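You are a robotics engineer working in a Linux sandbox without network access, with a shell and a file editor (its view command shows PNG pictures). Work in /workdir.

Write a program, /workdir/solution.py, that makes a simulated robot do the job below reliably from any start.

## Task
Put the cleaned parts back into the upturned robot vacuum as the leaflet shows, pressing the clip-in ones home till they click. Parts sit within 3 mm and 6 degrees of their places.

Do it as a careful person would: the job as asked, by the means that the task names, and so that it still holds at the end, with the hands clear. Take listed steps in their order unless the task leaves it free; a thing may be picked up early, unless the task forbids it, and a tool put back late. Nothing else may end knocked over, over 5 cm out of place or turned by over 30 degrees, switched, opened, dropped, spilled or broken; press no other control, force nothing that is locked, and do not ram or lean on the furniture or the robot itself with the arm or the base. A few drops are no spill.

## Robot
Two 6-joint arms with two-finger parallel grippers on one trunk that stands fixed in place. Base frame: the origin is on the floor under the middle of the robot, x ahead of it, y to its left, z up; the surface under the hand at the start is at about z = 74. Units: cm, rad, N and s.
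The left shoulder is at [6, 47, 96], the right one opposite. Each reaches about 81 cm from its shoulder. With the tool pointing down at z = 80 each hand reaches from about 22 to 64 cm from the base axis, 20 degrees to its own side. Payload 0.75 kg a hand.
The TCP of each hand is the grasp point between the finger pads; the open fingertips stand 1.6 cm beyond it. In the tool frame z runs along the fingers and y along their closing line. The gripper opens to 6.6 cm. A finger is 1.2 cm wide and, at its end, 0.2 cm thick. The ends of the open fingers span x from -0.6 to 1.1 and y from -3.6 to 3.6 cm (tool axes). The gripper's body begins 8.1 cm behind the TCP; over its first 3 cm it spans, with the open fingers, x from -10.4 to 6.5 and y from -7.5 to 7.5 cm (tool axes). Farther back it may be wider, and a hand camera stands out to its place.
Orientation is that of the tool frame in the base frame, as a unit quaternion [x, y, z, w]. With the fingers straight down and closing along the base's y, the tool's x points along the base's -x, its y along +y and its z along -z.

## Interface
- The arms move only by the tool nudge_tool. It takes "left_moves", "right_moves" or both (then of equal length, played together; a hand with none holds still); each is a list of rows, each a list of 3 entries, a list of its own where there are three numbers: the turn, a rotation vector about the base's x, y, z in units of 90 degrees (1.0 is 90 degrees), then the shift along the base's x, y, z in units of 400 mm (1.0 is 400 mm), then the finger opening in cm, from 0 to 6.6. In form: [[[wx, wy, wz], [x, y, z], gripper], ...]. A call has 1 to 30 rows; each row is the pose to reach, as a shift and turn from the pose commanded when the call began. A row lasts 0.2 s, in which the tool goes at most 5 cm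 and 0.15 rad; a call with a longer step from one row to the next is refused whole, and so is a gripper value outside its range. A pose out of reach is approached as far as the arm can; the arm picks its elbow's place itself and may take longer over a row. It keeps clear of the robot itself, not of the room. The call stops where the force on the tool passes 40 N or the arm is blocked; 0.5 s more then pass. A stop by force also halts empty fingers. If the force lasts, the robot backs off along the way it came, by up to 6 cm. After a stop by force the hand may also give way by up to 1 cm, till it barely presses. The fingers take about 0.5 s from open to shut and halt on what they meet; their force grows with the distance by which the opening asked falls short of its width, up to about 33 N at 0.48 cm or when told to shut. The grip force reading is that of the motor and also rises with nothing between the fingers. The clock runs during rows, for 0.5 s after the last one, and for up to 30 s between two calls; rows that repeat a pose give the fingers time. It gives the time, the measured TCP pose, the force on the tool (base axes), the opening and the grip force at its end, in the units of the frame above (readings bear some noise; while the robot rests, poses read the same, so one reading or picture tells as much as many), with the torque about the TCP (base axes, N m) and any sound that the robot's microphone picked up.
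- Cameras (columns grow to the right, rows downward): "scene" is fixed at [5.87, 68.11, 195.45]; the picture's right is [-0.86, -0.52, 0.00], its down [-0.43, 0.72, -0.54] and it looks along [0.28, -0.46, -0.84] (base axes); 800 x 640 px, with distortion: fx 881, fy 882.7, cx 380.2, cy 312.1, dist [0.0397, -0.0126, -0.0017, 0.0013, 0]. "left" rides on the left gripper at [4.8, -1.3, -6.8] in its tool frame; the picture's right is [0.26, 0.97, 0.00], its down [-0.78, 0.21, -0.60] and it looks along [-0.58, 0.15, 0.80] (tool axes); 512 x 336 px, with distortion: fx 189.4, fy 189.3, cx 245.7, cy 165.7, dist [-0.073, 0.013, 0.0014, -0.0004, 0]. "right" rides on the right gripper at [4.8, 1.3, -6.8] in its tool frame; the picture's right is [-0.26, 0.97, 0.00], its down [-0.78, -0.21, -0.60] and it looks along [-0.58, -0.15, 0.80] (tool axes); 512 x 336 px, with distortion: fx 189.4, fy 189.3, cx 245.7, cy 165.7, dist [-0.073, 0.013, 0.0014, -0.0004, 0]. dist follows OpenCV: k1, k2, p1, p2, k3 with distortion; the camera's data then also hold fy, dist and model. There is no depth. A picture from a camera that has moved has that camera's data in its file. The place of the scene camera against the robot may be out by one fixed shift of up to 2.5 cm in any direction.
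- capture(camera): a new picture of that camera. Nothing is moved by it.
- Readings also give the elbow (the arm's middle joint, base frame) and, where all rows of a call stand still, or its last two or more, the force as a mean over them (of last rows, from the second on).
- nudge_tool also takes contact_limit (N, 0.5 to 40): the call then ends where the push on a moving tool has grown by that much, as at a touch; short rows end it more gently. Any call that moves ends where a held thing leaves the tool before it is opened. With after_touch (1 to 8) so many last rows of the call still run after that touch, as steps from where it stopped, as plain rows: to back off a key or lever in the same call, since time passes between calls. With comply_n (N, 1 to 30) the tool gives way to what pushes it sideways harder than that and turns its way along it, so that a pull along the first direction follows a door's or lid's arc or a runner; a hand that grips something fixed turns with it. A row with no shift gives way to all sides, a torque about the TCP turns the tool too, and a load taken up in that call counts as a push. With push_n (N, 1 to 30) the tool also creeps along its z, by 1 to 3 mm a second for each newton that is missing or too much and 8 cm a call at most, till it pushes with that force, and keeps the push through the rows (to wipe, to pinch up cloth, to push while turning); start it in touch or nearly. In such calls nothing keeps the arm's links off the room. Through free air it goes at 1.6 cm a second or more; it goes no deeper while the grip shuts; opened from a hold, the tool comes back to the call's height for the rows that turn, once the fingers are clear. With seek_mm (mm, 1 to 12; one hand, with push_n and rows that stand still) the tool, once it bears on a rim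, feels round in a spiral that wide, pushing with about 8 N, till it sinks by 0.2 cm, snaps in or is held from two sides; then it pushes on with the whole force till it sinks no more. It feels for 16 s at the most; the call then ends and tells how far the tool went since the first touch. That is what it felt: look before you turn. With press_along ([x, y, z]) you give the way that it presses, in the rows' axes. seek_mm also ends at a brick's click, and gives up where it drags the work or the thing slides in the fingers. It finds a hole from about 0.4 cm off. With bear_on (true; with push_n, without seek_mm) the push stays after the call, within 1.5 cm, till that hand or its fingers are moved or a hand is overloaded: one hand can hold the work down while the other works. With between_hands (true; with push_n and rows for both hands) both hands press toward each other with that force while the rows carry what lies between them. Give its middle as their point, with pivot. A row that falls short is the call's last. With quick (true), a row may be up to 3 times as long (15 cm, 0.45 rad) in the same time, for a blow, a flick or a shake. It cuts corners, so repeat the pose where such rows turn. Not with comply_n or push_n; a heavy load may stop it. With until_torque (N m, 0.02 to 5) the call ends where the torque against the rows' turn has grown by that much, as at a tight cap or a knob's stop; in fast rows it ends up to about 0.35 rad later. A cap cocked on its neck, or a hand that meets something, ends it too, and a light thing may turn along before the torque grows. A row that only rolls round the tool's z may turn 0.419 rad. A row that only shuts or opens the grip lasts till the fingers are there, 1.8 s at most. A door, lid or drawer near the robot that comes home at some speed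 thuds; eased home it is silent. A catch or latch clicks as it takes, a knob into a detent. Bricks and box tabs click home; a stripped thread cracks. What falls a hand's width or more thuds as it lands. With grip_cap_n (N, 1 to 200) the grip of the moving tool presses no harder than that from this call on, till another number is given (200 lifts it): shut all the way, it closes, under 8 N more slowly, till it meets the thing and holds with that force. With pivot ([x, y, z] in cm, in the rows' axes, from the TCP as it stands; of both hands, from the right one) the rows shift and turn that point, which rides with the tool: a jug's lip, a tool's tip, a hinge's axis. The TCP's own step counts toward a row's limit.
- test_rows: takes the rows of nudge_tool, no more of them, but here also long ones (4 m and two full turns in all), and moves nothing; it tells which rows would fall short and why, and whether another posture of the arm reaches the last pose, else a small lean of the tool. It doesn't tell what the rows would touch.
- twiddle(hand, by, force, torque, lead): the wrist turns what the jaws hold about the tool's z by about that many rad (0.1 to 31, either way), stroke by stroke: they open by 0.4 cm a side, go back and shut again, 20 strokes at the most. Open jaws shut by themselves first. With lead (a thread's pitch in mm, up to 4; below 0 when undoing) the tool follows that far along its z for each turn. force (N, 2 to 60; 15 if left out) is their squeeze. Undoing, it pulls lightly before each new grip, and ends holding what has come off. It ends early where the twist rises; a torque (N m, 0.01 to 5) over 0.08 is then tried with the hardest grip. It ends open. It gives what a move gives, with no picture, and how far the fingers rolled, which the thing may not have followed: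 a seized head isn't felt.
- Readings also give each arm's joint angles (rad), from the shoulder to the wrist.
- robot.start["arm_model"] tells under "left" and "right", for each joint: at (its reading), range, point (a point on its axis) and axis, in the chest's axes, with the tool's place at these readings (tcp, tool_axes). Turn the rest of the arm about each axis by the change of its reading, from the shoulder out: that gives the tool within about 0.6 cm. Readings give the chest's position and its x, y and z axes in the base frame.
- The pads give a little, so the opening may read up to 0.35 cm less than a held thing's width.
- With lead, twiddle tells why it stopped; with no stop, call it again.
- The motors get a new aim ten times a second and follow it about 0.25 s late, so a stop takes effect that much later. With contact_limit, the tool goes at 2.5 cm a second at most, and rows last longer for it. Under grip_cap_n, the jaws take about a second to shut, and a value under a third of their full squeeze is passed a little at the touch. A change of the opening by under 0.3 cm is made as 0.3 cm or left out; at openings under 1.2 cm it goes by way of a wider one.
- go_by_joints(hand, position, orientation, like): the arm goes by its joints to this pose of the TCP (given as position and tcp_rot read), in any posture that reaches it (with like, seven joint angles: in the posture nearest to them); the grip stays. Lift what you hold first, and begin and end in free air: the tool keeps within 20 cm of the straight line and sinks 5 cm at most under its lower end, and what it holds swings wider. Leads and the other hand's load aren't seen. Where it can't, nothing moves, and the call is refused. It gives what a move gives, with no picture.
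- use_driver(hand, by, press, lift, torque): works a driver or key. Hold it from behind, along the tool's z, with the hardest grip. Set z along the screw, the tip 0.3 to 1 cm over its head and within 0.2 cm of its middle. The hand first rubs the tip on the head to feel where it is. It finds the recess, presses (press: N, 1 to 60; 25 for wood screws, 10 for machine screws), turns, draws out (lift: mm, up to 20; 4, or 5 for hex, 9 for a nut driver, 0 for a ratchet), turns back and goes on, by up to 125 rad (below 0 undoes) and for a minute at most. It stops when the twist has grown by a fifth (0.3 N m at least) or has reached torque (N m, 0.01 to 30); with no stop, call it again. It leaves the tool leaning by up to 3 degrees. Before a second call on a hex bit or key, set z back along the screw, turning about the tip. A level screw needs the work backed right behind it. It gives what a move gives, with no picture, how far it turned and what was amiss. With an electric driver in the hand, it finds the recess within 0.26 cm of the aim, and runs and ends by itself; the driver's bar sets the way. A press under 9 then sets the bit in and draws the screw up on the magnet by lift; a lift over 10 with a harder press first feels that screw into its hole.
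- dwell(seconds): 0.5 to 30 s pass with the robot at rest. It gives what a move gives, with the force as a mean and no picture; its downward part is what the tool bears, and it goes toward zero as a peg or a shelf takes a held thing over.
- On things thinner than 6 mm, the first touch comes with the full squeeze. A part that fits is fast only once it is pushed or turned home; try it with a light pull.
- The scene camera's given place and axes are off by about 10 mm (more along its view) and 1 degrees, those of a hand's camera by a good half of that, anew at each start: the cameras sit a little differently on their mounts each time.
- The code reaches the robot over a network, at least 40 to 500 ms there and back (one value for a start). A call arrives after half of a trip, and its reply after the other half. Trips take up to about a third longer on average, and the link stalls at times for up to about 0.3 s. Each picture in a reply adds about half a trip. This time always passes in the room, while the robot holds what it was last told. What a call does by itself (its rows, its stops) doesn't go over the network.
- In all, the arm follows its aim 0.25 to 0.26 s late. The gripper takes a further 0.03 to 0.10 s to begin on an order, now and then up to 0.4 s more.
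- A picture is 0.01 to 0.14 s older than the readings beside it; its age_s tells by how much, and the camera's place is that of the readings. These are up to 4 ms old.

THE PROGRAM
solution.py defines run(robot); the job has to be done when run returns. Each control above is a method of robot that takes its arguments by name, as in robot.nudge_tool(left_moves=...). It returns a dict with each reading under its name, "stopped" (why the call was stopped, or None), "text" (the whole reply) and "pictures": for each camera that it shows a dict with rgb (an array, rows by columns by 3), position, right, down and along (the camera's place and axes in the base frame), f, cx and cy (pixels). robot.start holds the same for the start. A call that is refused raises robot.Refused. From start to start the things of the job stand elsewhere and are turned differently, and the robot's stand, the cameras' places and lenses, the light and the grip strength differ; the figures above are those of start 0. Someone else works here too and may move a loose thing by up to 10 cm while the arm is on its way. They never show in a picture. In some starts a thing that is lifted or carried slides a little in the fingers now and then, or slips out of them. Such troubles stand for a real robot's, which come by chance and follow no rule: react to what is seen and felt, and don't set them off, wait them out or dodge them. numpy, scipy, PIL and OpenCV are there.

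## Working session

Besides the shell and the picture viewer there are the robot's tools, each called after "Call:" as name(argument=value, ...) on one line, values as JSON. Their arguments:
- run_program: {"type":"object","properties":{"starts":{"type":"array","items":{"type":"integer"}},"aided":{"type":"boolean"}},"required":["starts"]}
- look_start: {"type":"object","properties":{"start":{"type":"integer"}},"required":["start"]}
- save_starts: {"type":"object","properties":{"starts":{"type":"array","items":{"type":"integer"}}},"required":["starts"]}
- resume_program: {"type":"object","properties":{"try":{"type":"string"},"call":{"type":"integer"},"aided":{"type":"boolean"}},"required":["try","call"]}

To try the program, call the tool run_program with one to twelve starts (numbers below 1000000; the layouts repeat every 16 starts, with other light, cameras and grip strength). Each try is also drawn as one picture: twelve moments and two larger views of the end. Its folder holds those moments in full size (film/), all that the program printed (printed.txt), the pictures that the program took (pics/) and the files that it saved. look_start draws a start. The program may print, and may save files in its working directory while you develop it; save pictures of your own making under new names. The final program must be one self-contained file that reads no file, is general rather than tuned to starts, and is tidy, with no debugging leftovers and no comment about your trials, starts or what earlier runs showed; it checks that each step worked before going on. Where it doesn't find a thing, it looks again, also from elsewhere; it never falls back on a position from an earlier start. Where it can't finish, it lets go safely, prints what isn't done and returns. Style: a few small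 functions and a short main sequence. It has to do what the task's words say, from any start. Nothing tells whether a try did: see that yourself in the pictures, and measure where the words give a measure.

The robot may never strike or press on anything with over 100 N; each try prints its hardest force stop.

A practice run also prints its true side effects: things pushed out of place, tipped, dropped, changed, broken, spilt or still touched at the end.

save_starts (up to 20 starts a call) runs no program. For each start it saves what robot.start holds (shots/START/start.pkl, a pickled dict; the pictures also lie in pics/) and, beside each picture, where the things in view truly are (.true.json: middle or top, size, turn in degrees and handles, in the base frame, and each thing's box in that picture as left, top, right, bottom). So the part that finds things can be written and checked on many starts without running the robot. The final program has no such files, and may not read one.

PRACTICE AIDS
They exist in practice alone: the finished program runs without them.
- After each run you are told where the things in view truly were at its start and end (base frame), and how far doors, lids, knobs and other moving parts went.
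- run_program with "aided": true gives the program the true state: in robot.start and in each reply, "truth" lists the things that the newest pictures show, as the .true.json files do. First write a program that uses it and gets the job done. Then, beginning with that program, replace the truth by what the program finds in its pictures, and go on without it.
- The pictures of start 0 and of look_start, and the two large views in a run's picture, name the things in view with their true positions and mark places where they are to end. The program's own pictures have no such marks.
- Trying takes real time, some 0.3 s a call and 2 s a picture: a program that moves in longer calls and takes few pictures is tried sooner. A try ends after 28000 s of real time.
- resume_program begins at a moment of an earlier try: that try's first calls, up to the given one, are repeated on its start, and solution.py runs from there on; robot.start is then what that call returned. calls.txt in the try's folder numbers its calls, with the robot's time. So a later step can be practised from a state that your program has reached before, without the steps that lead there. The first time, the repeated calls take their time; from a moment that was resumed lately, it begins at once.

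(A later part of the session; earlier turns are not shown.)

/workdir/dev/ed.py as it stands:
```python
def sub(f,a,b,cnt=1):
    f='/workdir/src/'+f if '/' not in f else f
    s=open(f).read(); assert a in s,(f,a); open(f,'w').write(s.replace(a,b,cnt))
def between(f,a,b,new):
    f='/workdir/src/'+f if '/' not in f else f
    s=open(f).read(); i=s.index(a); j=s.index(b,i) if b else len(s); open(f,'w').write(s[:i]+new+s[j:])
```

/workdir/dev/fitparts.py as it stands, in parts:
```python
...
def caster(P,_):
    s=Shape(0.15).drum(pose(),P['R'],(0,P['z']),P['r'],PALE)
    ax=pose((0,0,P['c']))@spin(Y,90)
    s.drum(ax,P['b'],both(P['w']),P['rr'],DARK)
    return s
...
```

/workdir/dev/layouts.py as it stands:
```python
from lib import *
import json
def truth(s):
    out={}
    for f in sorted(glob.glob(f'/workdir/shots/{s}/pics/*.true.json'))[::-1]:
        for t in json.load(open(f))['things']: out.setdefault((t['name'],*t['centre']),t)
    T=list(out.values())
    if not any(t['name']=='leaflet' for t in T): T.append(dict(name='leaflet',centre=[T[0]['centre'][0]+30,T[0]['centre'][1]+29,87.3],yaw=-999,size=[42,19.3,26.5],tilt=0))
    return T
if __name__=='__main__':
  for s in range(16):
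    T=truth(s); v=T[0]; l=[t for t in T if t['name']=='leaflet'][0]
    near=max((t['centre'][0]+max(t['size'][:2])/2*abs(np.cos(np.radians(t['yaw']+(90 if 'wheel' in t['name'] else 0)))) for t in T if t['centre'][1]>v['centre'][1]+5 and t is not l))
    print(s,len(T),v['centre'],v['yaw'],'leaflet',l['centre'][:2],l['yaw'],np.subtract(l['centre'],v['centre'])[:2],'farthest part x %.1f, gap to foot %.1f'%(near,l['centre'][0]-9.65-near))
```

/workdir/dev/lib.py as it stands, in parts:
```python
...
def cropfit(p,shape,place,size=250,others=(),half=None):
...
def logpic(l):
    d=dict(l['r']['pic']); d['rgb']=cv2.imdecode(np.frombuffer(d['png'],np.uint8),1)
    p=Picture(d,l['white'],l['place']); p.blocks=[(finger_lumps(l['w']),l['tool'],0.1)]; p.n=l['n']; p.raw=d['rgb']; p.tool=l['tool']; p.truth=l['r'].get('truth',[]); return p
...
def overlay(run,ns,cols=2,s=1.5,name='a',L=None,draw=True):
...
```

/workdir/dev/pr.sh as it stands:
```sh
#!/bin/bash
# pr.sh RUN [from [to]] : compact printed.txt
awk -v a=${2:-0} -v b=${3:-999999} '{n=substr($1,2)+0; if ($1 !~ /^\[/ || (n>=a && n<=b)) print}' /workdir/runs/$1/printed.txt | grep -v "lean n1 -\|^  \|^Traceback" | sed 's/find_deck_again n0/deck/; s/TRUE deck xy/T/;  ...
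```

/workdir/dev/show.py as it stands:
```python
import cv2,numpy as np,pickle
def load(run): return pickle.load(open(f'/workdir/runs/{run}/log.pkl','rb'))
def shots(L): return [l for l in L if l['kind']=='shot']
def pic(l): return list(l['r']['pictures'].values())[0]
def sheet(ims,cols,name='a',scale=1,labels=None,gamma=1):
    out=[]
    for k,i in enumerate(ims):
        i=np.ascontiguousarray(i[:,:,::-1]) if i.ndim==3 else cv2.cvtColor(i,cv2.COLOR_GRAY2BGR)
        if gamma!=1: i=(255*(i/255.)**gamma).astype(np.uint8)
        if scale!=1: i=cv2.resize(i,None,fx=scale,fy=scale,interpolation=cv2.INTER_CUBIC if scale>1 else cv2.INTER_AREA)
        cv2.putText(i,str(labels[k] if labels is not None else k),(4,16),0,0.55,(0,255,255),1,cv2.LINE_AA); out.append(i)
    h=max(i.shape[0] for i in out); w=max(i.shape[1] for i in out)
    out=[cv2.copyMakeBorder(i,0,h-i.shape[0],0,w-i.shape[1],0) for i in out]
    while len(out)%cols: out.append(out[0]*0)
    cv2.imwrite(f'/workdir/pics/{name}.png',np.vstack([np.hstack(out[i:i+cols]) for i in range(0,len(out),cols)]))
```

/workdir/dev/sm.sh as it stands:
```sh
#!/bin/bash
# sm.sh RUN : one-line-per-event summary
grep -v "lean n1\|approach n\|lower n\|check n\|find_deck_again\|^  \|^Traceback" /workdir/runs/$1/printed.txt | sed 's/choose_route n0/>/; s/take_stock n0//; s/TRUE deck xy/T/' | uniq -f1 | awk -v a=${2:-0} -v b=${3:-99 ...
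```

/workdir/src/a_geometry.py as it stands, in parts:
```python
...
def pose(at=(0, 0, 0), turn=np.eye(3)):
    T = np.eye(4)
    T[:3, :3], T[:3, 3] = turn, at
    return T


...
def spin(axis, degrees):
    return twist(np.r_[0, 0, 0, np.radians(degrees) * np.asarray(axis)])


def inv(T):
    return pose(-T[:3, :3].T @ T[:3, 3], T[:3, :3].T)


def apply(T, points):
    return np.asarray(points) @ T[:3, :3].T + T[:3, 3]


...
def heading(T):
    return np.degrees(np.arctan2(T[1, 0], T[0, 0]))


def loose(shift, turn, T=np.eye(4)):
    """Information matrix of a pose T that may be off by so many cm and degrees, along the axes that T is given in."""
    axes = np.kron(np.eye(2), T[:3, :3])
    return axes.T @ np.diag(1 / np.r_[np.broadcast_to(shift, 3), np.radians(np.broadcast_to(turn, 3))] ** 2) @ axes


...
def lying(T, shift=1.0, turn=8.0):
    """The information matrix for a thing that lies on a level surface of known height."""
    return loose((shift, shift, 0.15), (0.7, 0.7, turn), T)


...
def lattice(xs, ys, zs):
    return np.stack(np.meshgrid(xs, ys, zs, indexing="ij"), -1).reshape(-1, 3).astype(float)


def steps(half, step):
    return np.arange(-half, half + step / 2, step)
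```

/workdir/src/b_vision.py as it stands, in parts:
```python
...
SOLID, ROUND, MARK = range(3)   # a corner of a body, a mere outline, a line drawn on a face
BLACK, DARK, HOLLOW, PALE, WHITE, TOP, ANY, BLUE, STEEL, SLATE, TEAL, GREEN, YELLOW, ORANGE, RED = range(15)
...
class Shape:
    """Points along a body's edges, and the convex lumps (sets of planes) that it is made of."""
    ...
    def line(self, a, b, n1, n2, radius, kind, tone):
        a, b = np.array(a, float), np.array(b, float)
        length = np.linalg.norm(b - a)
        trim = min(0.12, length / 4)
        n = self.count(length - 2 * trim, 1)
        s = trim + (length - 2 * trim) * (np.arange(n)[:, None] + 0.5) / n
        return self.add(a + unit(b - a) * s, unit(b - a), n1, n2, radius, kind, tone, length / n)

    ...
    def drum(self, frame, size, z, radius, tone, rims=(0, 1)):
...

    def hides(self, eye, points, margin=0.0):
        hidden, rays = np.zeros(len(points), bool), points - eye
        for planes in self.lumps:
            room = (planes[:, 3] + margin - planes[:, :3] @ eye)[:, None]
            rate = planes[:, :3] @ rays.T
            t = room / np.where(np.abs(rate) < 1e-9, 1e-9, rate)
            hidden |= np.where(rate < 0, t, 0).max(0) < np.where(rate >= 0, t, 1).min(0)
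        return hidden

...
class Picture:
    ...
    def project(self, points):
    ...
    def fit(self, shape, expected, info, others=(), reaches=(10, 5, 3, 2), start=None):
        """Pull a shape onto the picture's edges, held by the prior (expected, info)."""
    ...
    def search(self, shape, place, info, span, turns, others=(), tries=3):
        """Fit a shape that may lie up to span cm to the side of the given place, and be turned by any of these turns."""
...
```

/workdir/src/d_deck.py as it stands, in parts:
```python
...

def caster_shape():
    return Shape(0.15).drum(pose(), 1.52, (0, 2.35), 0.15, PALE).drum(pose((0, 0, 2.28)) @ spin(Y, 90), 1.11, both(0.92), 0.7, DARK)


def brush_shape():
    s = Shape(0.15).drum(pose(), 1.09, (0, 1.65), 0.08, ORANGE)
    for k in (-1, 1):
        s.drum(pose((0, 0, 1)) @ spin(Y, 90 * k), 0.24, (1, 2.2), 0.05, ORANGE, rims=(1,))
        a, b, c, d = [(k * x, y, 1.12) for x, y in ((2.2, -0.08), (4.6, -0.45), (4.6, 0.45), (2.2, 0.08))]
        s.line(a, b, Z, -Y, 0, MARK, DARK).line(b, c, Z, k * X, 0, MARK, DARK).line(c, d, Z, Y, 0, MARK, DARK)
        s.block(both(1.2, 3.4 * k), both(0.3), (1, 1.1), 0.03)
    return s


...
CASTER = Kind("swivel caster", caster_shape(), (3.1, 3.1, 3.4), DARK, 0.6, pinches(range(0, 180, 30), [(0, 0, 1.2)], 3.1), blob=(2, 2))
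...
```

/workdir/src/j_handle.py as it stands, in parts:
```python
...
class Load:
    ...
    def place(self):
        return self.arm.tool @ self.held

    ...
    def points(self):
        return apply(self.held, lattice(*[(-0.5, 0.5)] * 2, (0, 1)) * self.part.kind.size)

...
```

View /workdir/pics/a.png

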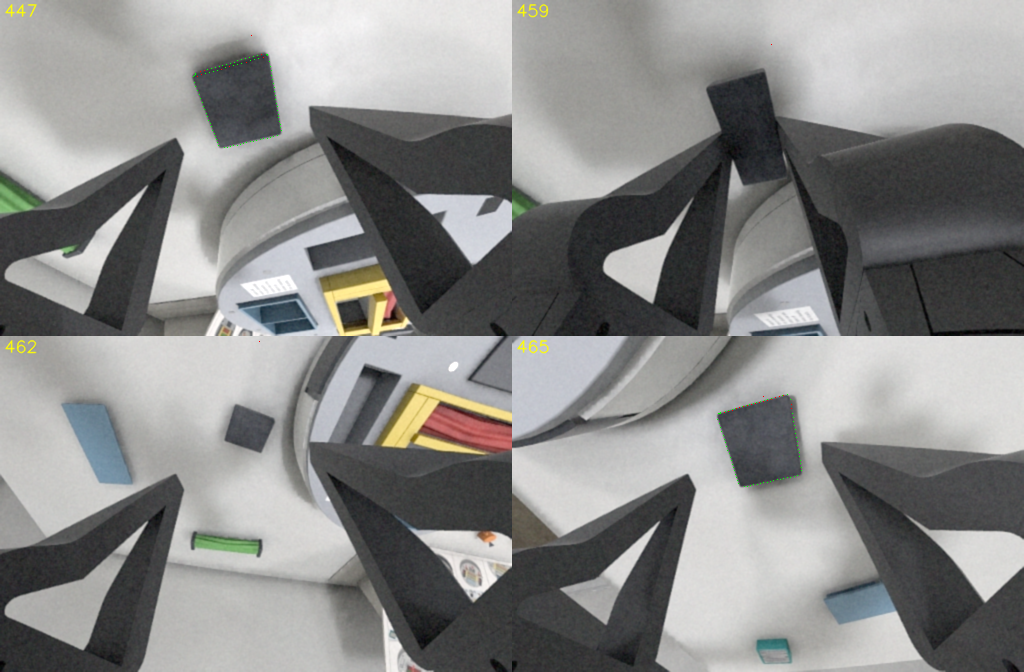

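```bash
cd /workdir; dev/pr.sh 014_start8 609 676 | cut -c1-135;  dev/pr.sh 014_start1 604 672 | cut -c1-135; dev/sm.sh 014_start0 1866 3000 | grep -v "missing" | head -30
```

```text
no way was found to bring the green roller to its place
no way was found to bring the green roller to its place
no way was found to bring the green roller to its place
no way was found to bring the green roller to its place
no way was found to bring the green roller to its place
no way was found to bring the green roller to its place
no way was found to bring the green roller to its place
no way was found to bring the green roller to its place
the foam filter is not in the fingers
the foam filter is not in the fingers
the foam filter is not in the fingers
the foam filter is not in the fingers
the foam filter is not in the fingers
the foam filter is not in the fingers
the foam filter is not in the fingers
the foam filter is not in the fingers
[609] choose_route n0 pleated filter right w4.6 tilt 10/10 turn 180 from [ 36. -56.] to [47. -9.]
[618] approach n6 [-0.05 0.02 0.08] rot [0.5 0.6 0.5]
[623] lower n5 above 0.05 off [ 0.1 -0.04] rot [0.2 0.2 0.3] F [ 1.3 -0.9 2. ]
[626] chk q1.18 w4.49 held [-0.03 -0.0 0.04] [-0.1 0.1 0.2]
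[629] chk q1.15 w4.49 held [-0.03 -0.0 0.04] [-0.1 0.1 0.2]
[629] deck q0.44 a160 d [0. 0. 0.] | rel [0.52 0.07 4.35] [0.0 -1.2 0.4] T [3.5 9.3] foot 2.3 yaw 0 tilt 1
[635] approach n6 [ 0.03 -0.01 0.13] rot [-0.7 0.3 -0.1]
[638] lower n3 above 0.03 off [ 0.02 -0.03] rot [-1. 0.7 -0.1] F [-5.5 -5.2 1.2]
[639] chk q1.11 w4.49 held [-0.03 -0.0 0.04] [-0.1 0.1 0.2]
[639] deck q0.49 a153 d [-0.21 0.04 -0.02] | rel [0.03 0.01 2.2] [-0.8 -0.5 0.2] T [3. 9.3] foot 0.1 yaw 0 tilt 0
[650] approach n7 [-0.03 0. 0.06] rot [-0.6 0.6 0.2]
[655] lower n5 above -0.01 off [0.01 0. ] rot [-0.5 0.4 0.3] F [-4.2 -3.4 0.1]
[656] press n14 NOT HOME clicked False
[659] deck q0.67 a206 d [ 0.24 -0.13 -0.02]
[659] lies_in_bay n3 True [-0.02 0.22 -0.58] [5.8 -0.9 0.2] T [3. 9.3] foot -3.2 yaw -1 tilt 0 vac [37.5, -6.9] -88.0
[667] approach n7 [ 0.11 -0.03 0.01] rot [-0.4 0.4 0.2]
[671] lower n4 above -0.02 off [-0.14 -0.08] rot [-0.1 0. 0.3] F [1.2 1.4 1.7]
[672] press n13 NOT HOME clicked False
[674] deck q0.54 a193 d [ 0.71 -0.71 0.04]
[674] lies_in_bay n2 True [0.17 -0.03 -1.17] [0.5 -0.3 0.7] T [2.9 9.4] foot -3.2 yaw 0 tilt 0 vac [36.8, -7.6] -89.0
the pleated filter lies in its place, but was not felt to go home
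IndexError: list index out of range
the foam filter is not in the fingers
the foam filter is not in the fingers
the foam filter is not in the fingers
the foam filter is not in the fingers
the foam filter is not in the fingers
the foam filter is not in the fingers
the foam filter is not in the fingers
the foam filter is not in the fingers
[604] choose_route n0 pleated filter right w5.2 tilt 19/20 turn 0 from [ 47. -53.] to [ 56. -11.]
[612] approach n6 [-0.07 -0.05 0.12] rot [0. 0.2 0.2]
[618] lower n6 above -0.04 off [-0.01 0.02] rot [-0. 0.6 -0.1] F [-3.6 1.6 1.8]
[621] chk q1.29 w5.16 held [0.07 -0.0 0.01] [-1.6 0.5 -0.6]
[624] chk q1.30 w5.10 held [0.07 -0.0 0.01] [-1.6 0.5 -0.6]
[624] deck q0.45 a229 d [0.03 0.06 0.01] | rel [0.14 0.25 4.98] [-2.2 0.5 0.2] T [3.2 9.5] foot 2.8 yaw -180 tilt 2
[630] approach n6 [0.03 0.02 0.14] rot [-0.2 0.1 -0.5]
[632] lower n2 above -0.01 off [-0.03 -0.01] rot [-0.5 0.5 -0.5] F [-7. -6.2 0.2]
[633] chk q1.30 w5.10 held [0.07 -0.0 0.01] [-1.6 0.5 -0.6]
[633] deck q0.43 a183 d [0. 0. 0.] | rel [0.03 -0.02 2.17] [-0.5 -0.4 -0.4] T [3.1 9.2] foot 0.0 yaw -180 tilt 1
[648] approach n9 [-0.01 -0.03 0.09] rot [0.2 0.2 0.1]
[652] lower n4 above 0.01 off [-0.03 -0.12] rot [ 0.5 -0.2 0.1] F [2. 1.2 1.2]
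[653] press n17 NOT HOME clicked False
[656] deck q0.57 a208 d [ 0.47 -0.96 -0.04]
[656] lies_in_bay n3 True [-0.06 0.01 -1.11] [1.7 -5.7 -1.3] T [2.9 9.3] foot -3.2 yaw -180 tilt 0 vac [45.3, -8.9] -92.0
[664] approach n6 [-0.06 -0.05 0.06] rot [ 0.1 0.2 -0. ]
[668] lower n4 above -0.02 off [ 0. -0.09] rot [-0.2 0.4 -0. ] F [-2.3 -1.9 1.5]
[669] press n13 NOT HOME clicked False
[672] deck q0.57 a218 d [ 0.36 -0.72 0.04]
[672] lies_in_bay n3 False [0.03 -0.79 1.14] [-20.3 -2.1 -0.2] T [2.9 9.4] foot -3.2 yaw -180 tilt 0 vac [44.6, -9.2] -94.0
the pleated filter lies askew
no way was found to bring the pleated filter to its place
no way was found to bring the pleated filter to its place
no way was found to bring the pleated filter to its place
no way was found to bring the pleated filter to its place
no way was found to bring the pleated filter to its place
no way was found to bring the pleated filter to its place
no way was found to bring the pleated filter to its place
no way was found to bring the swivel caster to its place
no way was found to bring the swivel caster to its place
no way was found to bring the swivel caster to its place
no way was found to bring the swivel caster to its place
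no way was found to bring the swivel caster to its place
no way was found to bring the swivel caster to its place
no way was found to bring the swivel caster to its place
no way was found to bring the swivel caster to its place
the fingers met something above the wheel unit
[1866] > wheel unit left w5.0 tilt 45/-45 turn 0 from [43. 19.] to [ 44. -13.]
the fingers met something above the wheel unit
[1936] > wheel unit left w5.0 tilt 45/-45 turn 0 from [43. 19.] to [ 44. -13.]
the fingers met something above the wheel unit
[2006] > wheel unit left w5.0 tilt 45/-45 turn 0 from [43. 19.] to [ 44. -13.]
the fingers met something above the wheel unit
[2078] > wheel unit left w5.0 tilt 45/-45 turn 0 from [43. 19.] to [ 44. -13.]
[2148] STOP stopped in row 4 (left hand): the held thing left the tool; the commanded pose is now the measured one []
the wheel unit is not in the fingers
no way was found to bring the wheel unit to its place
[2235] STEP FAILED the wheel unit could not be brought to its place
no way was found to bring the wheel unit to its place
no way was found to bring the wheel unit to its place
no way was found to bring the wheel unit to its place
no way was found to bring the wheel unit to its place
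no way was found to bring the wheel unit to its place
no way was found to bring the wheel unit to its place
no way was found to bring the wheel unit to its place
no way was found to bring the wheel unit to its place
[2659] STEP FAILED the wheel unit could not be brought to its place
[2713] > side brush left w2.2 tilt 24/25 turn 0 from [57. 40.] to [ 34. -11.]
[2769] HEARD snap F [-1.4 -3.5 25.7]
[2771] press n23 HOME clicked True
[2826] > side brush left w2.2 tilt 9/10 turn 0 from [59. 28.] to [33. 7.]
[2878] HEARD snap F [-2.4  4.  24.1]
[2880] press n18 HOME clicked True
[2882] END cpu 128.070967097
```

```bash
cd /workdir; sed -i 's/if (\$1 !~ \/^\\\[\/ || (n>=a \&\& n<=b)) print/if ($1 ~ \/^\\[\/) m=n; if (m>=a \&\& m<=b) print/' dev/pr.sh; cat dev/pr.sh | tail -1 | cut -c1-140; dev/pr.sh 014_start0 1652 2240 | grep -v missing | cut -c1-135; cd dev; cat > t2.py <<'EOF'
from lib import *
L=load('014_start0')
ns=[l['n'] for l in L if l['call']=='capture' and (1652<l['n']<1672 or 1726<l['n']<1742 or 2078<l['n']<2160) and 'fits' in l]; print(ns)
overlay('014_start0',ns[:3]+ns[-3:],L=L,s=1)
EOF
python3 t2.py
```

```text
awk -v a=${2:-0} -v b=${3:-999999} '{n=substr($1,2)+0; if ($1 ~ /^\[/) m=n; if (m>=a && m<=b) print}' /workdir/runs/$1/printed.txt | grep -v
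[1652] choose_route n0 wheel unit left w5.0 tilt -35/55 turn None from [42. 19.] to [36. 6.]
[1666] approach n10 [0.02 0.03 0.15] rot [ 0.1 0.7 -0.8]
[1671] lower n5 above 1.71 off [ 0.12 -0.16] rot [-0.1 0.2 -0.5] F [-3.5 -0.3 2.8]
the fingers met something above the wheel unit
[1726] choose_route n0 wheel unit left w5.0 tilt 40/-50 turn None from [42. 19.] to [36. 6.]
[1736] approach n6 [-0.03 0.06 0.11] rot [0.5 0.5 0.3]
[1741] lower n5 above 1.64 off [ 0.15 -0.08] rot [ 0. 0.2 -0.1] F [ 0.8 -1.6 4.2]
the fingers met something above the wheel unit
[1796] choose_route n0 wheel unit left w5.0 tilt -35/55 turn None from [43. 19.] to [36. 6.]
[1806] approach n6 [-0.04 -0.01 0.04] rot [ 0.1 0.6 -0.1]
[1811] lower n5 above 1.79 off [ 0.15 -0.06] rot [-0.7 0.2 0.1] F [ 3.8 -2.6 5.1]
the fingers met something above the wheel unit
[1866] choose_route n0 wheel unit left w5.0 tilt 45/-45 turn 0 from [43. 19.] to [ 44. -13.]
[1876] approach n6 [-0.01 -0.01 0.06] rot [-0. 0.5 0.2]
[1881] lower n5 above 1.68 off [ 0.15 -0.1 ] rot [-0. 0.4 -0.2] F [-0.7 1.1 0.9]
the fingers met something above the wheel unit
[1936] choose_route n0 wheel unit left w5.0 tilt 45/-45 turn 0 from [43. 19.] to [ 44. -13.]
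[1946] approach n6 [-0.14 0.02 0.13] rot [ 0. -0.3 -0.1]
[1951] lower n5 above 1.58 off [-0.01 -0.07] rot [-0.2 -0.4 -0. ] F [2. 0.2 4.1]
the fingers met something above the wheel unit
[2006] choose_route n0 wheel unit left w5.0 tilt 45/-45 turn 0 from [43. 19.] to [ 44. -13.]
[2017] approach n7 [-0.11 -0.03 -0.02] rot [0.1 0.3 0.1]
[2023] lower n6 above 1.44 off [-0.15 0.06] rot [0.1 0.1 0.4] F [1.4 0.2 1.7]
the fingers met something above the wheel unit
[2078] choose_route n0 wheel unit left w5.0 tilt 45/-45 turn 0 from [43. 19.] to [ 44. -13.]
[2087] approach n5 [-0.07 0. 0.15] rot [0.3 0.4 0.3]
[2096] lower n9 above -0.05 off [-0.11 -0.09] rot [ 0.5 0.3 -0.3] F [ 0.6 -0.4 1.5]
[2099] chk q0.96 w4.81 held [0.18 0.06 0.09] [1.2 1.0 -0.0]
[2102] chk q0.81 w4.81 held [0.18 0.06 0.09] [1.2 1.0 -0.0]
[2102] deck q0.71 a85 d [0.04 0.04 0.07] | rel [-0.39 -0.03 4.68] [-1.6 2.7 -2.7] T [10.9 0.5] foot 1.5 yaw 178 tilt 3
[2121] approach n19 [-0.07 0. -0.09] rot [ 0.2 -0.4 -0. ]
[2126] lower n5 above 2.52 off [ 0.1 -0.01] rot [-0.5 -0.4 -0.1] F [-4.7 5.8 3.2]
[2127] chk q0.72 w4.80 held [0.18 0.06 0.09] [1.2 1.0 -0.0]
[2127] deck q0.55 a90 d [-0.07 -0. -0.02] | rel [0.1 0.1 2.77] [0.6 -0.2 -0.2] T [11.2 0.6] foot -0.3 yaw -179 tilt 1
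[2129] chk q0.75 w4.78 held [0.4 0.07 0.11] [0.9 -7.9 -0.4]
[2129] deck q0.56 a97 d [-0.02 -0.03 -0.08] | rel [0.05 -0.13 3.18] [-0.7 -7.2 -0.1] T [10.8 0.3] foot 0.0 yaw -180 tilt 8
[2148] STOP stopped in row 4 (left hand): the held thing left the tool; the commanded pose is now the measured one []
[2172] approach n43 [ 0.06 0.04 -0.04] rot [-0.5 -0.6 -0.4]
[2178] lower n6 above 1.99 off [-0.03 -0.08] rot [-0.8 -0.7 -0.4] F [-1.5 3.4 3.6]
the wheel unit is not in the fingers
no way was found to bring the wheel unit to its place
[2235] STEP FAILED the wheel unit could not be brought to its place
[1656, 1730, 2082, 2099, 2102, 2127, 2129]
```

View /workdir/pics/a.png

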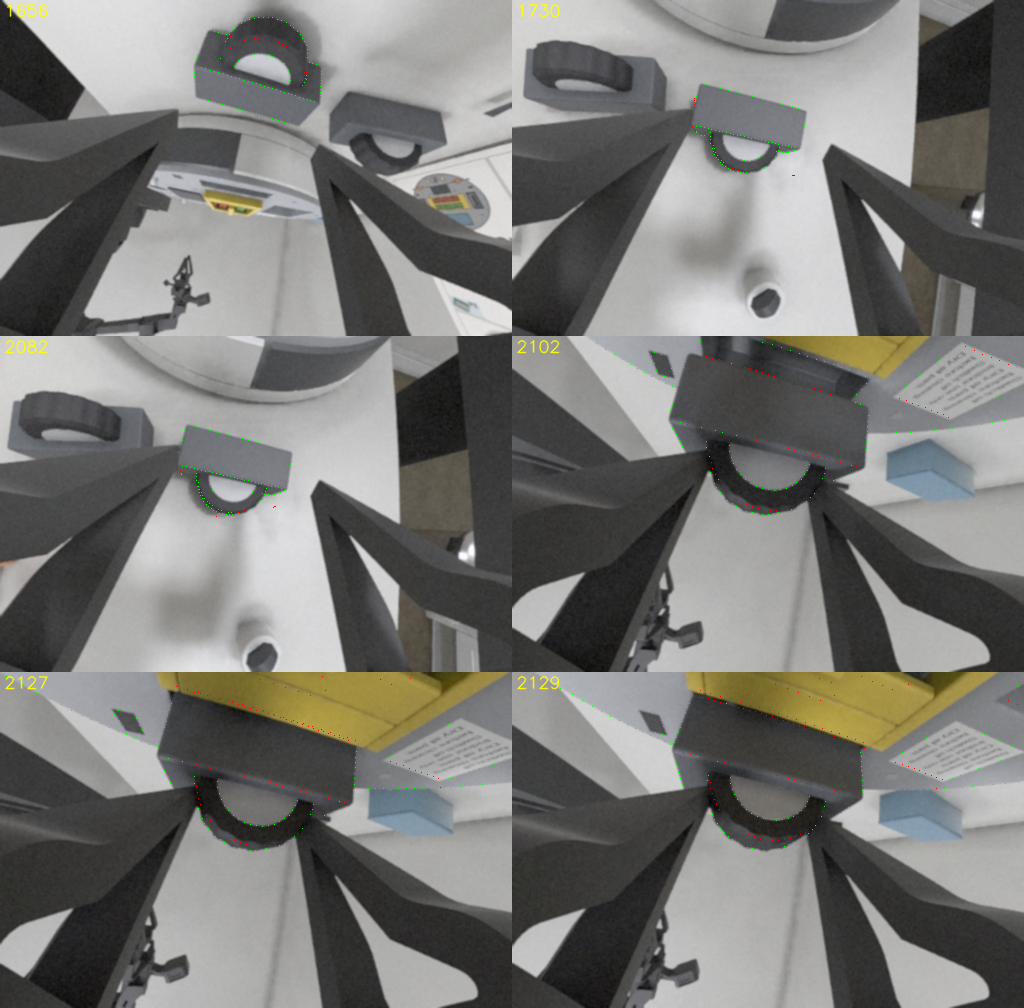

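```bash
cd /workdir/dev; cat feas.py | head -50; cat > t2.py <<'EOF'
from lib import *
ims=[];lab=[]
for run in ('014_start0','014_start8'):
  L=load(run)
  for l in L:
    if l['call']=='capture' and 'fits' in l:
        for nm,T in l['fits']:
            if nm=='swivel caster':
                p=logpic(l); t=[t for t in p.truth if 'caster' in t['name']][0]
                ims.append(cropfit(p,CASTER.shape,T,200)); lab.append('%d e%.0f'%(l['n'],(heading(T)-t['yaw']+90)%180-90))
sheet(ims,5,'a',labels=lab); print(lab)
EOF
python3 t2.py
```

```text
from layouts import *
KN={'battery pack':BATTERY,'battery cover':COVER,'roller guard':GUARD,'dust cassette':CASSETTE,'foam filter':FOAM,'pleated filter':PLEATED,'cassette lid':LID,'side brush':BRUSH,'swivel caster':CASTER,'drive wheel unit':WHEEL}
def world(s):
    T=truth(s); v=T[0]; deck=pose(v['centre'][:2]+[81.])@spin(Z,v['yaw']); parts=[]; n=0
    for t in T:
        if t['name']=='leaflet': leaf=pose(t['centre'][:2]+[74.])@spin(Z,-90)
        elif t['name']!='robot vacuum':
            k=KN.get(t['name'])
            if k is None: k=(GREEN_ROLLER,RED_ROLLER)[n]; n+=1
            parts.append((k,pose(t['centre'][:2]+[74.])@spin(Z,t['yaw'])@(ON_SIDE if t['tilt']>45 else pose())))
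    return deck,leaf,parts
def tilt(T): 
    return int(round(np.degrees(np.arccos(-T[2,2]))*(1 if T[2,0]>0 else -1)))
def why(kind,start,goals,obs):
    o=''
    for nm,pl in(('pick',[start]),('goal',goals)):
        best=(-9,-9)
        for P in pl:
            c=reach_costs(kind,[P])[0]; G=[(kind.grasps*2)[i] for i in np.flatnonzero(np.isfinite(c))]
            if not G: continue
            tools=P@np.array([g.tool for g in G]); fingers, body = ((points @ np.swapaxes(tools[:, :3, :3], 1, 2) + tools[:, None, :3, 3]) for points in (finger_points([g.opening if nm=='pick' else g.release for g in G]), BODY))
            n,f=clearance(fingers,obs),clearance(body,obs); i=np.minimum(n-0.03,f-0.5).argmax()
            if min(n[i]-0.03,f[i]-0.5)>min(best[0]-0.03,best[1]-0.5): best=(n[i],f[i])
        o+='%s %.1f %.1f '%(nm,*best)
    return o
if __name__=='__main__':
  shift=float(sys.argv[1])
  for s in map(int,sys.argv[2:]) if sys.argv[2:] else range(16):
    deck,leaf,parts=world(s); done=[]; out=[]; t0=time.time()
    if shift and deck[0,3]>44: deck=pose(unit(np.array([6-deck[0,3]-9,-47-deck[1,3],0]))*shift)@deck
    cand=lattice(steps(18,4)+deck[0,3],steps(44,4)+deck[1,3],[74])
    for kind,at in STEPS:
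        i=[j for j,p in enumerate(parts) if p[0] is kind][0]; _,start=parts.pop(i)
        obs=[(HULL,deck),(LEAFLET,leaf)]+[(k.shape,T) for k,T in parts+done]
        goals=[deck@pose(at)@spin(Z,a) for a in kind.turns]
        lift={BATTERY:1.95,GREEN_ROLLER:1.4,RED_ROLLER:1.4,COVER:0.5,CASSETTE:1.2,FOAM:3.3,PLEATED:2.0,CASTER:0.45,LID:0.2}.get(kind,0)
        goals=[pose(lift*Z)@g for g in goals]
        r=plan_route(kind,start,goals,[],obs)
        if not r:
            free=[c for c in cand if min(sh.room(apply(inv(T),c[None]+0.5*Z)).min() for sh,T in obs)>max(kind.size)/2+1.5]
            spots=[pose(c)@spin(Z,a)@rest for c in free[::2] for a in range(0,360,30) for rest in kind.rests]
            if kind in(WHEEL,BRUSH): spots+=[deck@pose((k*8.3,-6.4,0))@spin(Z,a) for k in(-1,1) for a in((90,270) if kind is WHEEL else (0,180))]
            r=plan_route(kind,start,goals,spots,obs)
        if not r: out.append('%s:FAIL(%s)'%(kind.name.split()[0][:4]+kind.name.split()[1][:1],'pick' if not np.isfinite(reach_costs(kind,[start])).any() else 'goal' if not np.isfinite(reach_costs(kind,goals)).any() else 'hit-'+why(kind,start,goals,obs)))
        else:
            txt=[];cur=start
            for side,g,to in r: txt.append('%s%d/%d'%(side[0].upper(),tilt(cur@g.tool),tilt(to@g.tool))); cur=to
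            if len(r)>1 or max(abs(int(x)) for t in txt for x in t[1:].split('/'))>=30: out.append(kind.name.split()[0][:4]+kind.name.split()[1][:1]+':'+'>'.join(txt))
        done.append((kind,deck@pose(at)))
    print(s,deck[:2,3].round(0),' '.join(out),'%.0fs'%(time.time()-t0),flush=True)
['1199 e-35', '1255 e-9', '1312 e11', '1370 e-5', '1427 e-13', '1484 e-11', '1541 e3', '1598 e-14', '731 e6', '748 e6', '751 e5', '761 e5', '763 e5', '776 e6']
```

View /workdir/pics/a.png

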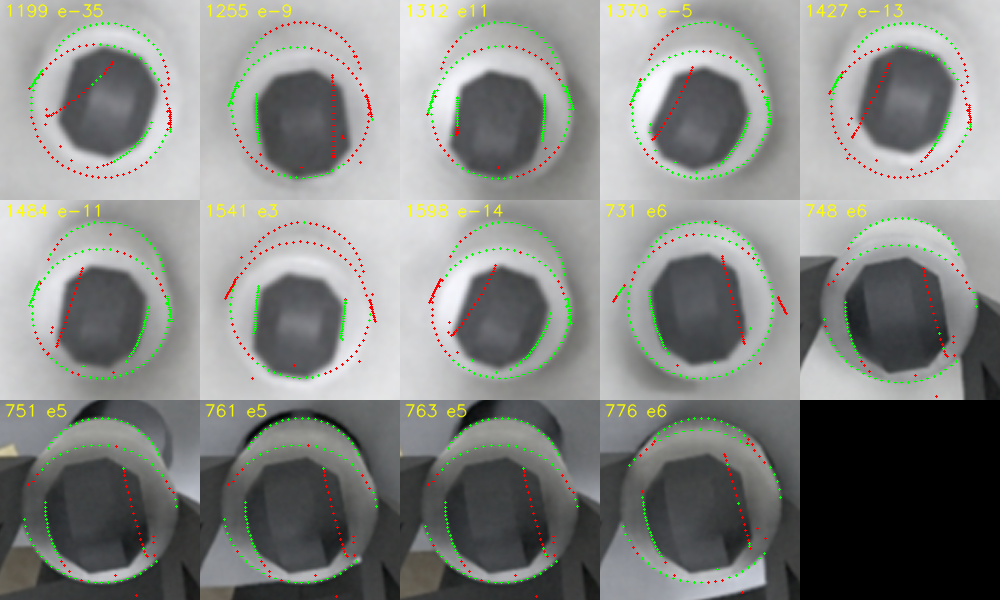

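```bash
cd /workdir/dev; cat > t2.py <<'EOF'
from lib import *
import pickle
data=[]
for run in ('014_start0','014_start8'):
  L=load(run)
  for l in L:
    if l['call']=='capture' and 'fits' in l:
        for nm,T in l['fits']:
            if nm=='swivel caster':
                t=[t for t in l['r']['truth'] if 'caster' in t['name']][0]; data.append((l,T,t))
pickle.dump(data,open('/tmp/caster.pkl','wb'))
ims=[]
for l,T,t in [data[i] for i in (3,8,9,10)]:
    p=logpic(l)
    # rectified view on the plane of the cup's top, in the true frame
    C=pose(T[:3,3])@spin(Z,t['yaw']); g=lattice(steps(2,0.01),steps(2,0.01),[2.35]); px=p.project(apply(inv(p.place)@C,g)).reshape(401,401,2)
    img=cv2.remap(np.float32(p.raw),np.float32(px),None,cv2.INTER_CUBIC); img=(255*np.clip(img/160,0,1)**0.7).astype(np.uint8)
    for k in range(0,401,50): img[k,::5]=(255,0,0); img[::5,k]=(255,0,0)
    ims.append(img); print(l['n'],apply(inv(C),p.place[:3,3]),t['size'])
sheet(ims,2,'a')
EOF
python3 t2.py
```

```text
1370 [ 1.972 -4.286 13.834] [3.1, 3.1, 3.4]
731 [-0.707 -2.572 13.932] [3.1, 3.1, 3.4]
748 [-0.813 -2.42   8.914] [3.1, 3.1, 3.4]
751 [-0.815 -3.318  8.618] [3.1, 3.1, 3.4]
```

View /workdir/pics/a.png

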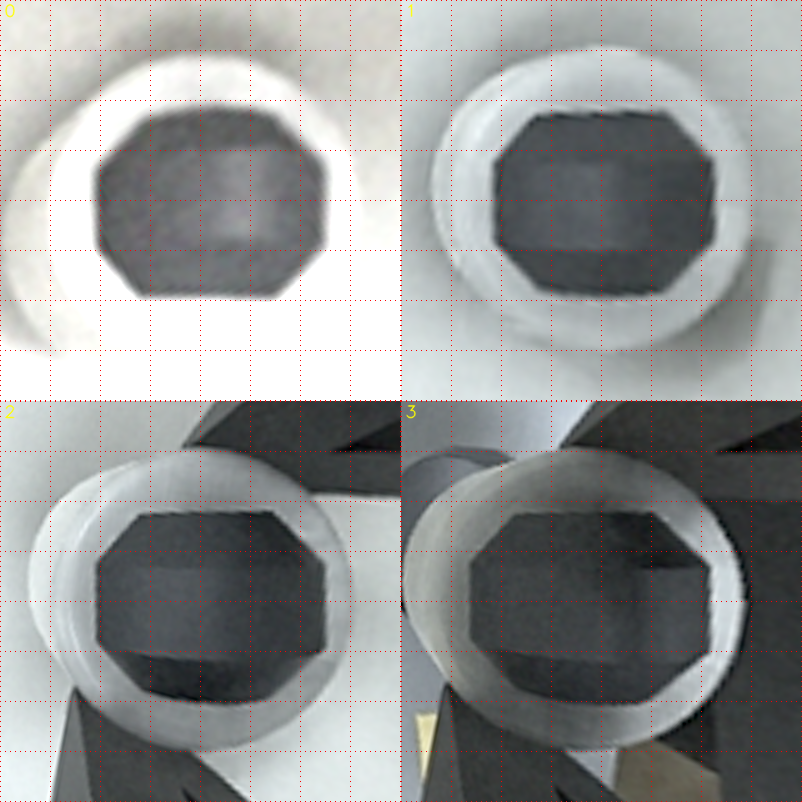

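```bash
cd /workdir/dev; cat > e1.py <<'EOF'
from ed import *
sub('b_vision.py','''    def hides(self''','''    def facets(self, points, tone):
        hull = ConvexHull(points)
        normals = hull.equations[:, :3]
        for (i, k), j in np.ndenumerate(hull.neighbors):
            if j > i and normals[i] @ normals[j] < 0.999:
                self.line(*points[np.delete(hull.simplices[i], k)], normals[i], normals[j], 0, ROUND, tone)
        return self.hull(points, 0.03)

    def hides(self''')
between('d_deck.py','def caster_shape','def brush_shape','''def caster_shape():
    barrel = [(k * x, r * np.cos(a), 2.33 + 0.97 * r * np.sin(a)) for x, r in ((0.44, 1.11), (0.91, 0.66)) for k in (-1, 1)
              for a in np.linspace(0, np.pi, 7)]
    return Shape(0.3).drum(pose(), 1.52, (0, 2.33), 0.15, PALE).facets(np.array(barrel), DARK)


''')
EOF
python3 e1.py; cat > t2.py <<'EOF'
from lib import *
data=pickle.load(open('/tmp/caster.pkl','rb')); ims=[];lab=[]
for l,T,t in data:
    p=logpic(l)
    if l['w']>6: f=p.search(CASTER.shape,T,lying(T),0.9,range(0,180,10))
    else: f=p.fit(CASTER.shape,T,loose(0.2,5))
    T=f.place
    ims.append(cropfit(p,CASTER.shape,T,200)); lab.append('%d e%.1f q%.2f'%(l['n'],(heading(T)-t['yaw']+90)%180-90,f.quality))
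sheet(ims,5,'a',labels=lab); print(lab)
EOF
python3 t2.py
```

```text
['1199 e-5.4 q0.30', '1255 e-9.3 q0.39', '1312 e1.5 q0.56', '1370 e2.2 q0.65', '1427 e-2.3 q0.50', '1484 e-0.4 q0.59', '1541 e0.9 q0.48', '1598 e1.2 q0.63', '731 e3.5 q0.72', '748 e1.3 q0.64', '751 e0.1 q0.68', '761 e-0.1 q0.67', '763 e1.4 q0.70', '776 e2.8 q0.65']
```

View /workdir/pics/a.png

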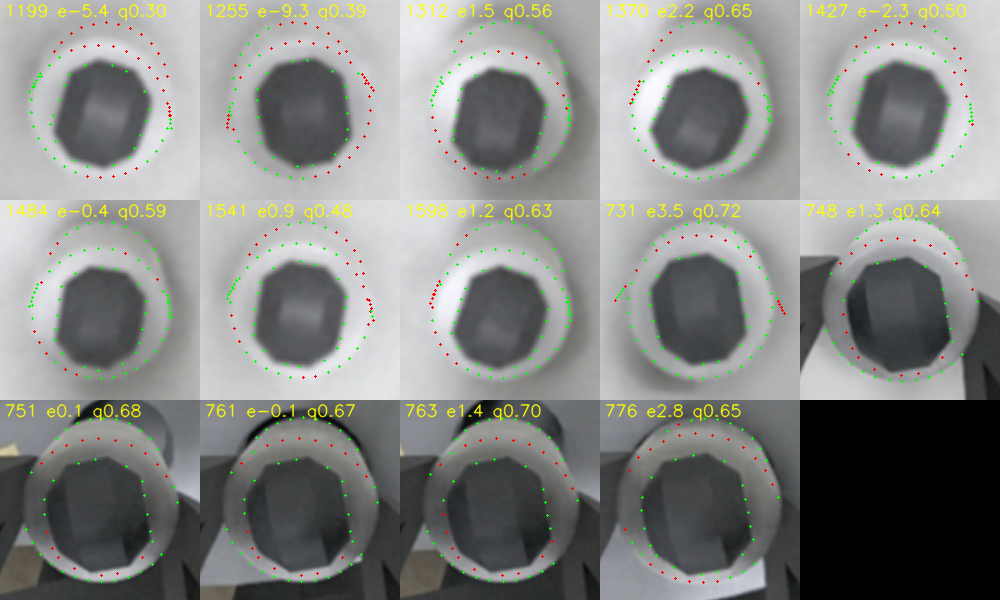

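```bash
cd /workdir/dev; cat > t2.py <<'EOF'
from lib import *
data=pickle.load(open('/tmp/caster.pkl','rb')); P=[(logpic(l),l,T,t) for l,T,t in data]
def mk(step,R,r,a,b,z0,k,cup,rad):
    barrel = [(s * x, rr * np.cos(t), z0 + k * rr * np.sin(t)) for x, rr in ((a, R), (b, r)) for s in (-1, 1) for t in np.linspace(0, np.pi, 7)]
    s=Shape(step)
    if cup: s.drum(pose(), cup, (0, z0), rad, PALE)
    return s.facets(np.array(barrel), DARK)
for args in [(0.12,1.11,.66,.44,.91,2.33,.97,1.52,.15),(0.12,1.11,.66,.44,.91,2.33,.97,0,.15),(0.12,1.14,.68,.46,.93,2.33,.95,1.52,.15),(0.12,1.11,.66,.44,.91,2.2,1.08,1.52,.15),(0.12,1.11,.66,.44,.91,2.4,.9,1.52,.15),(0.12,1.11,.66,.44,.91,2.33,.97,1.55,.3),(0.12,1.11,.66,.44,.91,2.33,.97,1.55,.05)]:
    sh=mk(*args); E=[];Q=[];Zs=[]
    for p,l,T,t in P:
        if l['w']>6: T=pose((*T[:2,3],74)); f=p.search(sh,T,lying(T),0.9,range(0,180,10),tries=6)
        else: f=p.fit(sh,T,loose(0.2,5))
        E.append((heading(f.place)-t['yaw']+90)%180-90); Q.append(f.quality); Zs.append(f.place[2,3]-74)
    print(args,'\n',np.round(E).astype(int),np.round(Q,2),np.round(Zs[:9],2))
EOF
python3 t2.py
```

```text
(0.12, 1.11, 0.66, 0.44, 0.91, 2.33, 0.97, 1.52, 0.15) 
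 [ 0 -2 -1  1 -2 -4 -1  1  1  1  1  2  2  3] [0.56 0.47 0.6  0.67 0.55 0.61 0.54 0.66 0.74 0.62 0.69 0.64 0.68 0.65] [-0.08 -0.09 -0.05 -0.05 -0.11  0.02 -0.1   0.01  0.21]
(0.12, 1.11, 0.66, 0.44, 0.91, 2.33, 0.97, 0, 0.15) 
 [-1  0 -2 -1 -1 -2 -1 -2  1  1  1  1  1  2] [0.97 0.97 0.96 0.95 0.97 0.95 0.97 0.96 0.96 0.96 0.94 0.94 0.93 0.94] [-0.17 -0.19 -0.22 -0.24 -0.19 -0.22 -0.18 -0.2   0.03]
(0.12, 1.14, 0.68, 0.46, 0.93, 2.33, 0.95, 1.52, 0.15) 
 [-1 -1  0  0 -2  7 -2  5  9  1  1  3  2  3] [0.51 0.43 0.55 0.63 0.51 0.54 0.49 0.61 0.69 0.59 0.66 0.6  0.66 0.63] [-0.23 -0.25 -0.16 -0.15 -0.25 -0.05 -0.24 -0.08  0.16]
(0.12, 1.11, 0.66, 0.44, 0.91, 2.2, 1.08, 1.52, 0.15) 
 [ -1 -27  -1   1  -2  -1   1   2   1   1   1   1   1   3] [0.55 0.38 0.58 0.65 0.54 0.58 0.52 0.63 0.72 0.62 0.68 0.63 0.67 0.63] [-0.02  0.01 -0.01  0.03 -0.05  0.05 -0.04  0.08  0.31]
(0.12, 1.11, 0.66, 0.44, 0.91, 2.4, 0.9, 1.52, 0.15) 
 [ 0 -1 -1  1 -2 -4 -1  1  1  1  1  2  2  2] [0.55 0.48 0.61 0.69 0.56 0.62 0.54 0.68 0.75 0.64 0.71 0.65 0.7  0.6 ] [-0.12 -0.11 -0.08 -0.1  -0.14 -0.02 -0.13 -0.04  0.16]
(0.12, 1.11, 0.66, 0.44, 0.91, 2.33, 0.97, 1.55, 0.3) 
 [-1 -1  0  0 -2 -4 -1  3  2  1  1  1  2  3] [0.55 0.46 0.6  0.65 0.54 0.6  0.53 0.64 0.74 0.59 0.66 0.63 0.66 0.65] [-0.1  -0.11 -0.1  -0.04 -0.13 -0.03 -0.1   0.02  0.19]
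(0.12, 1.11, 0.66, 0.44, 0.91, 2.33, 0.97, 1.55, 0.05) 
 [ 0 -1  2  0 -2 -4 -1  0  2  1  1  1  1  2] [0.56 0.51 0.65 0.72 0.57 0.67 0.54 0.71 0.76 0.76 0.85 0.78 0.83 0.7 ] [-0.22 -0.16 -0.17 -0.23 -0.24 -0.14 -0.23 -0.17  0.02]
```

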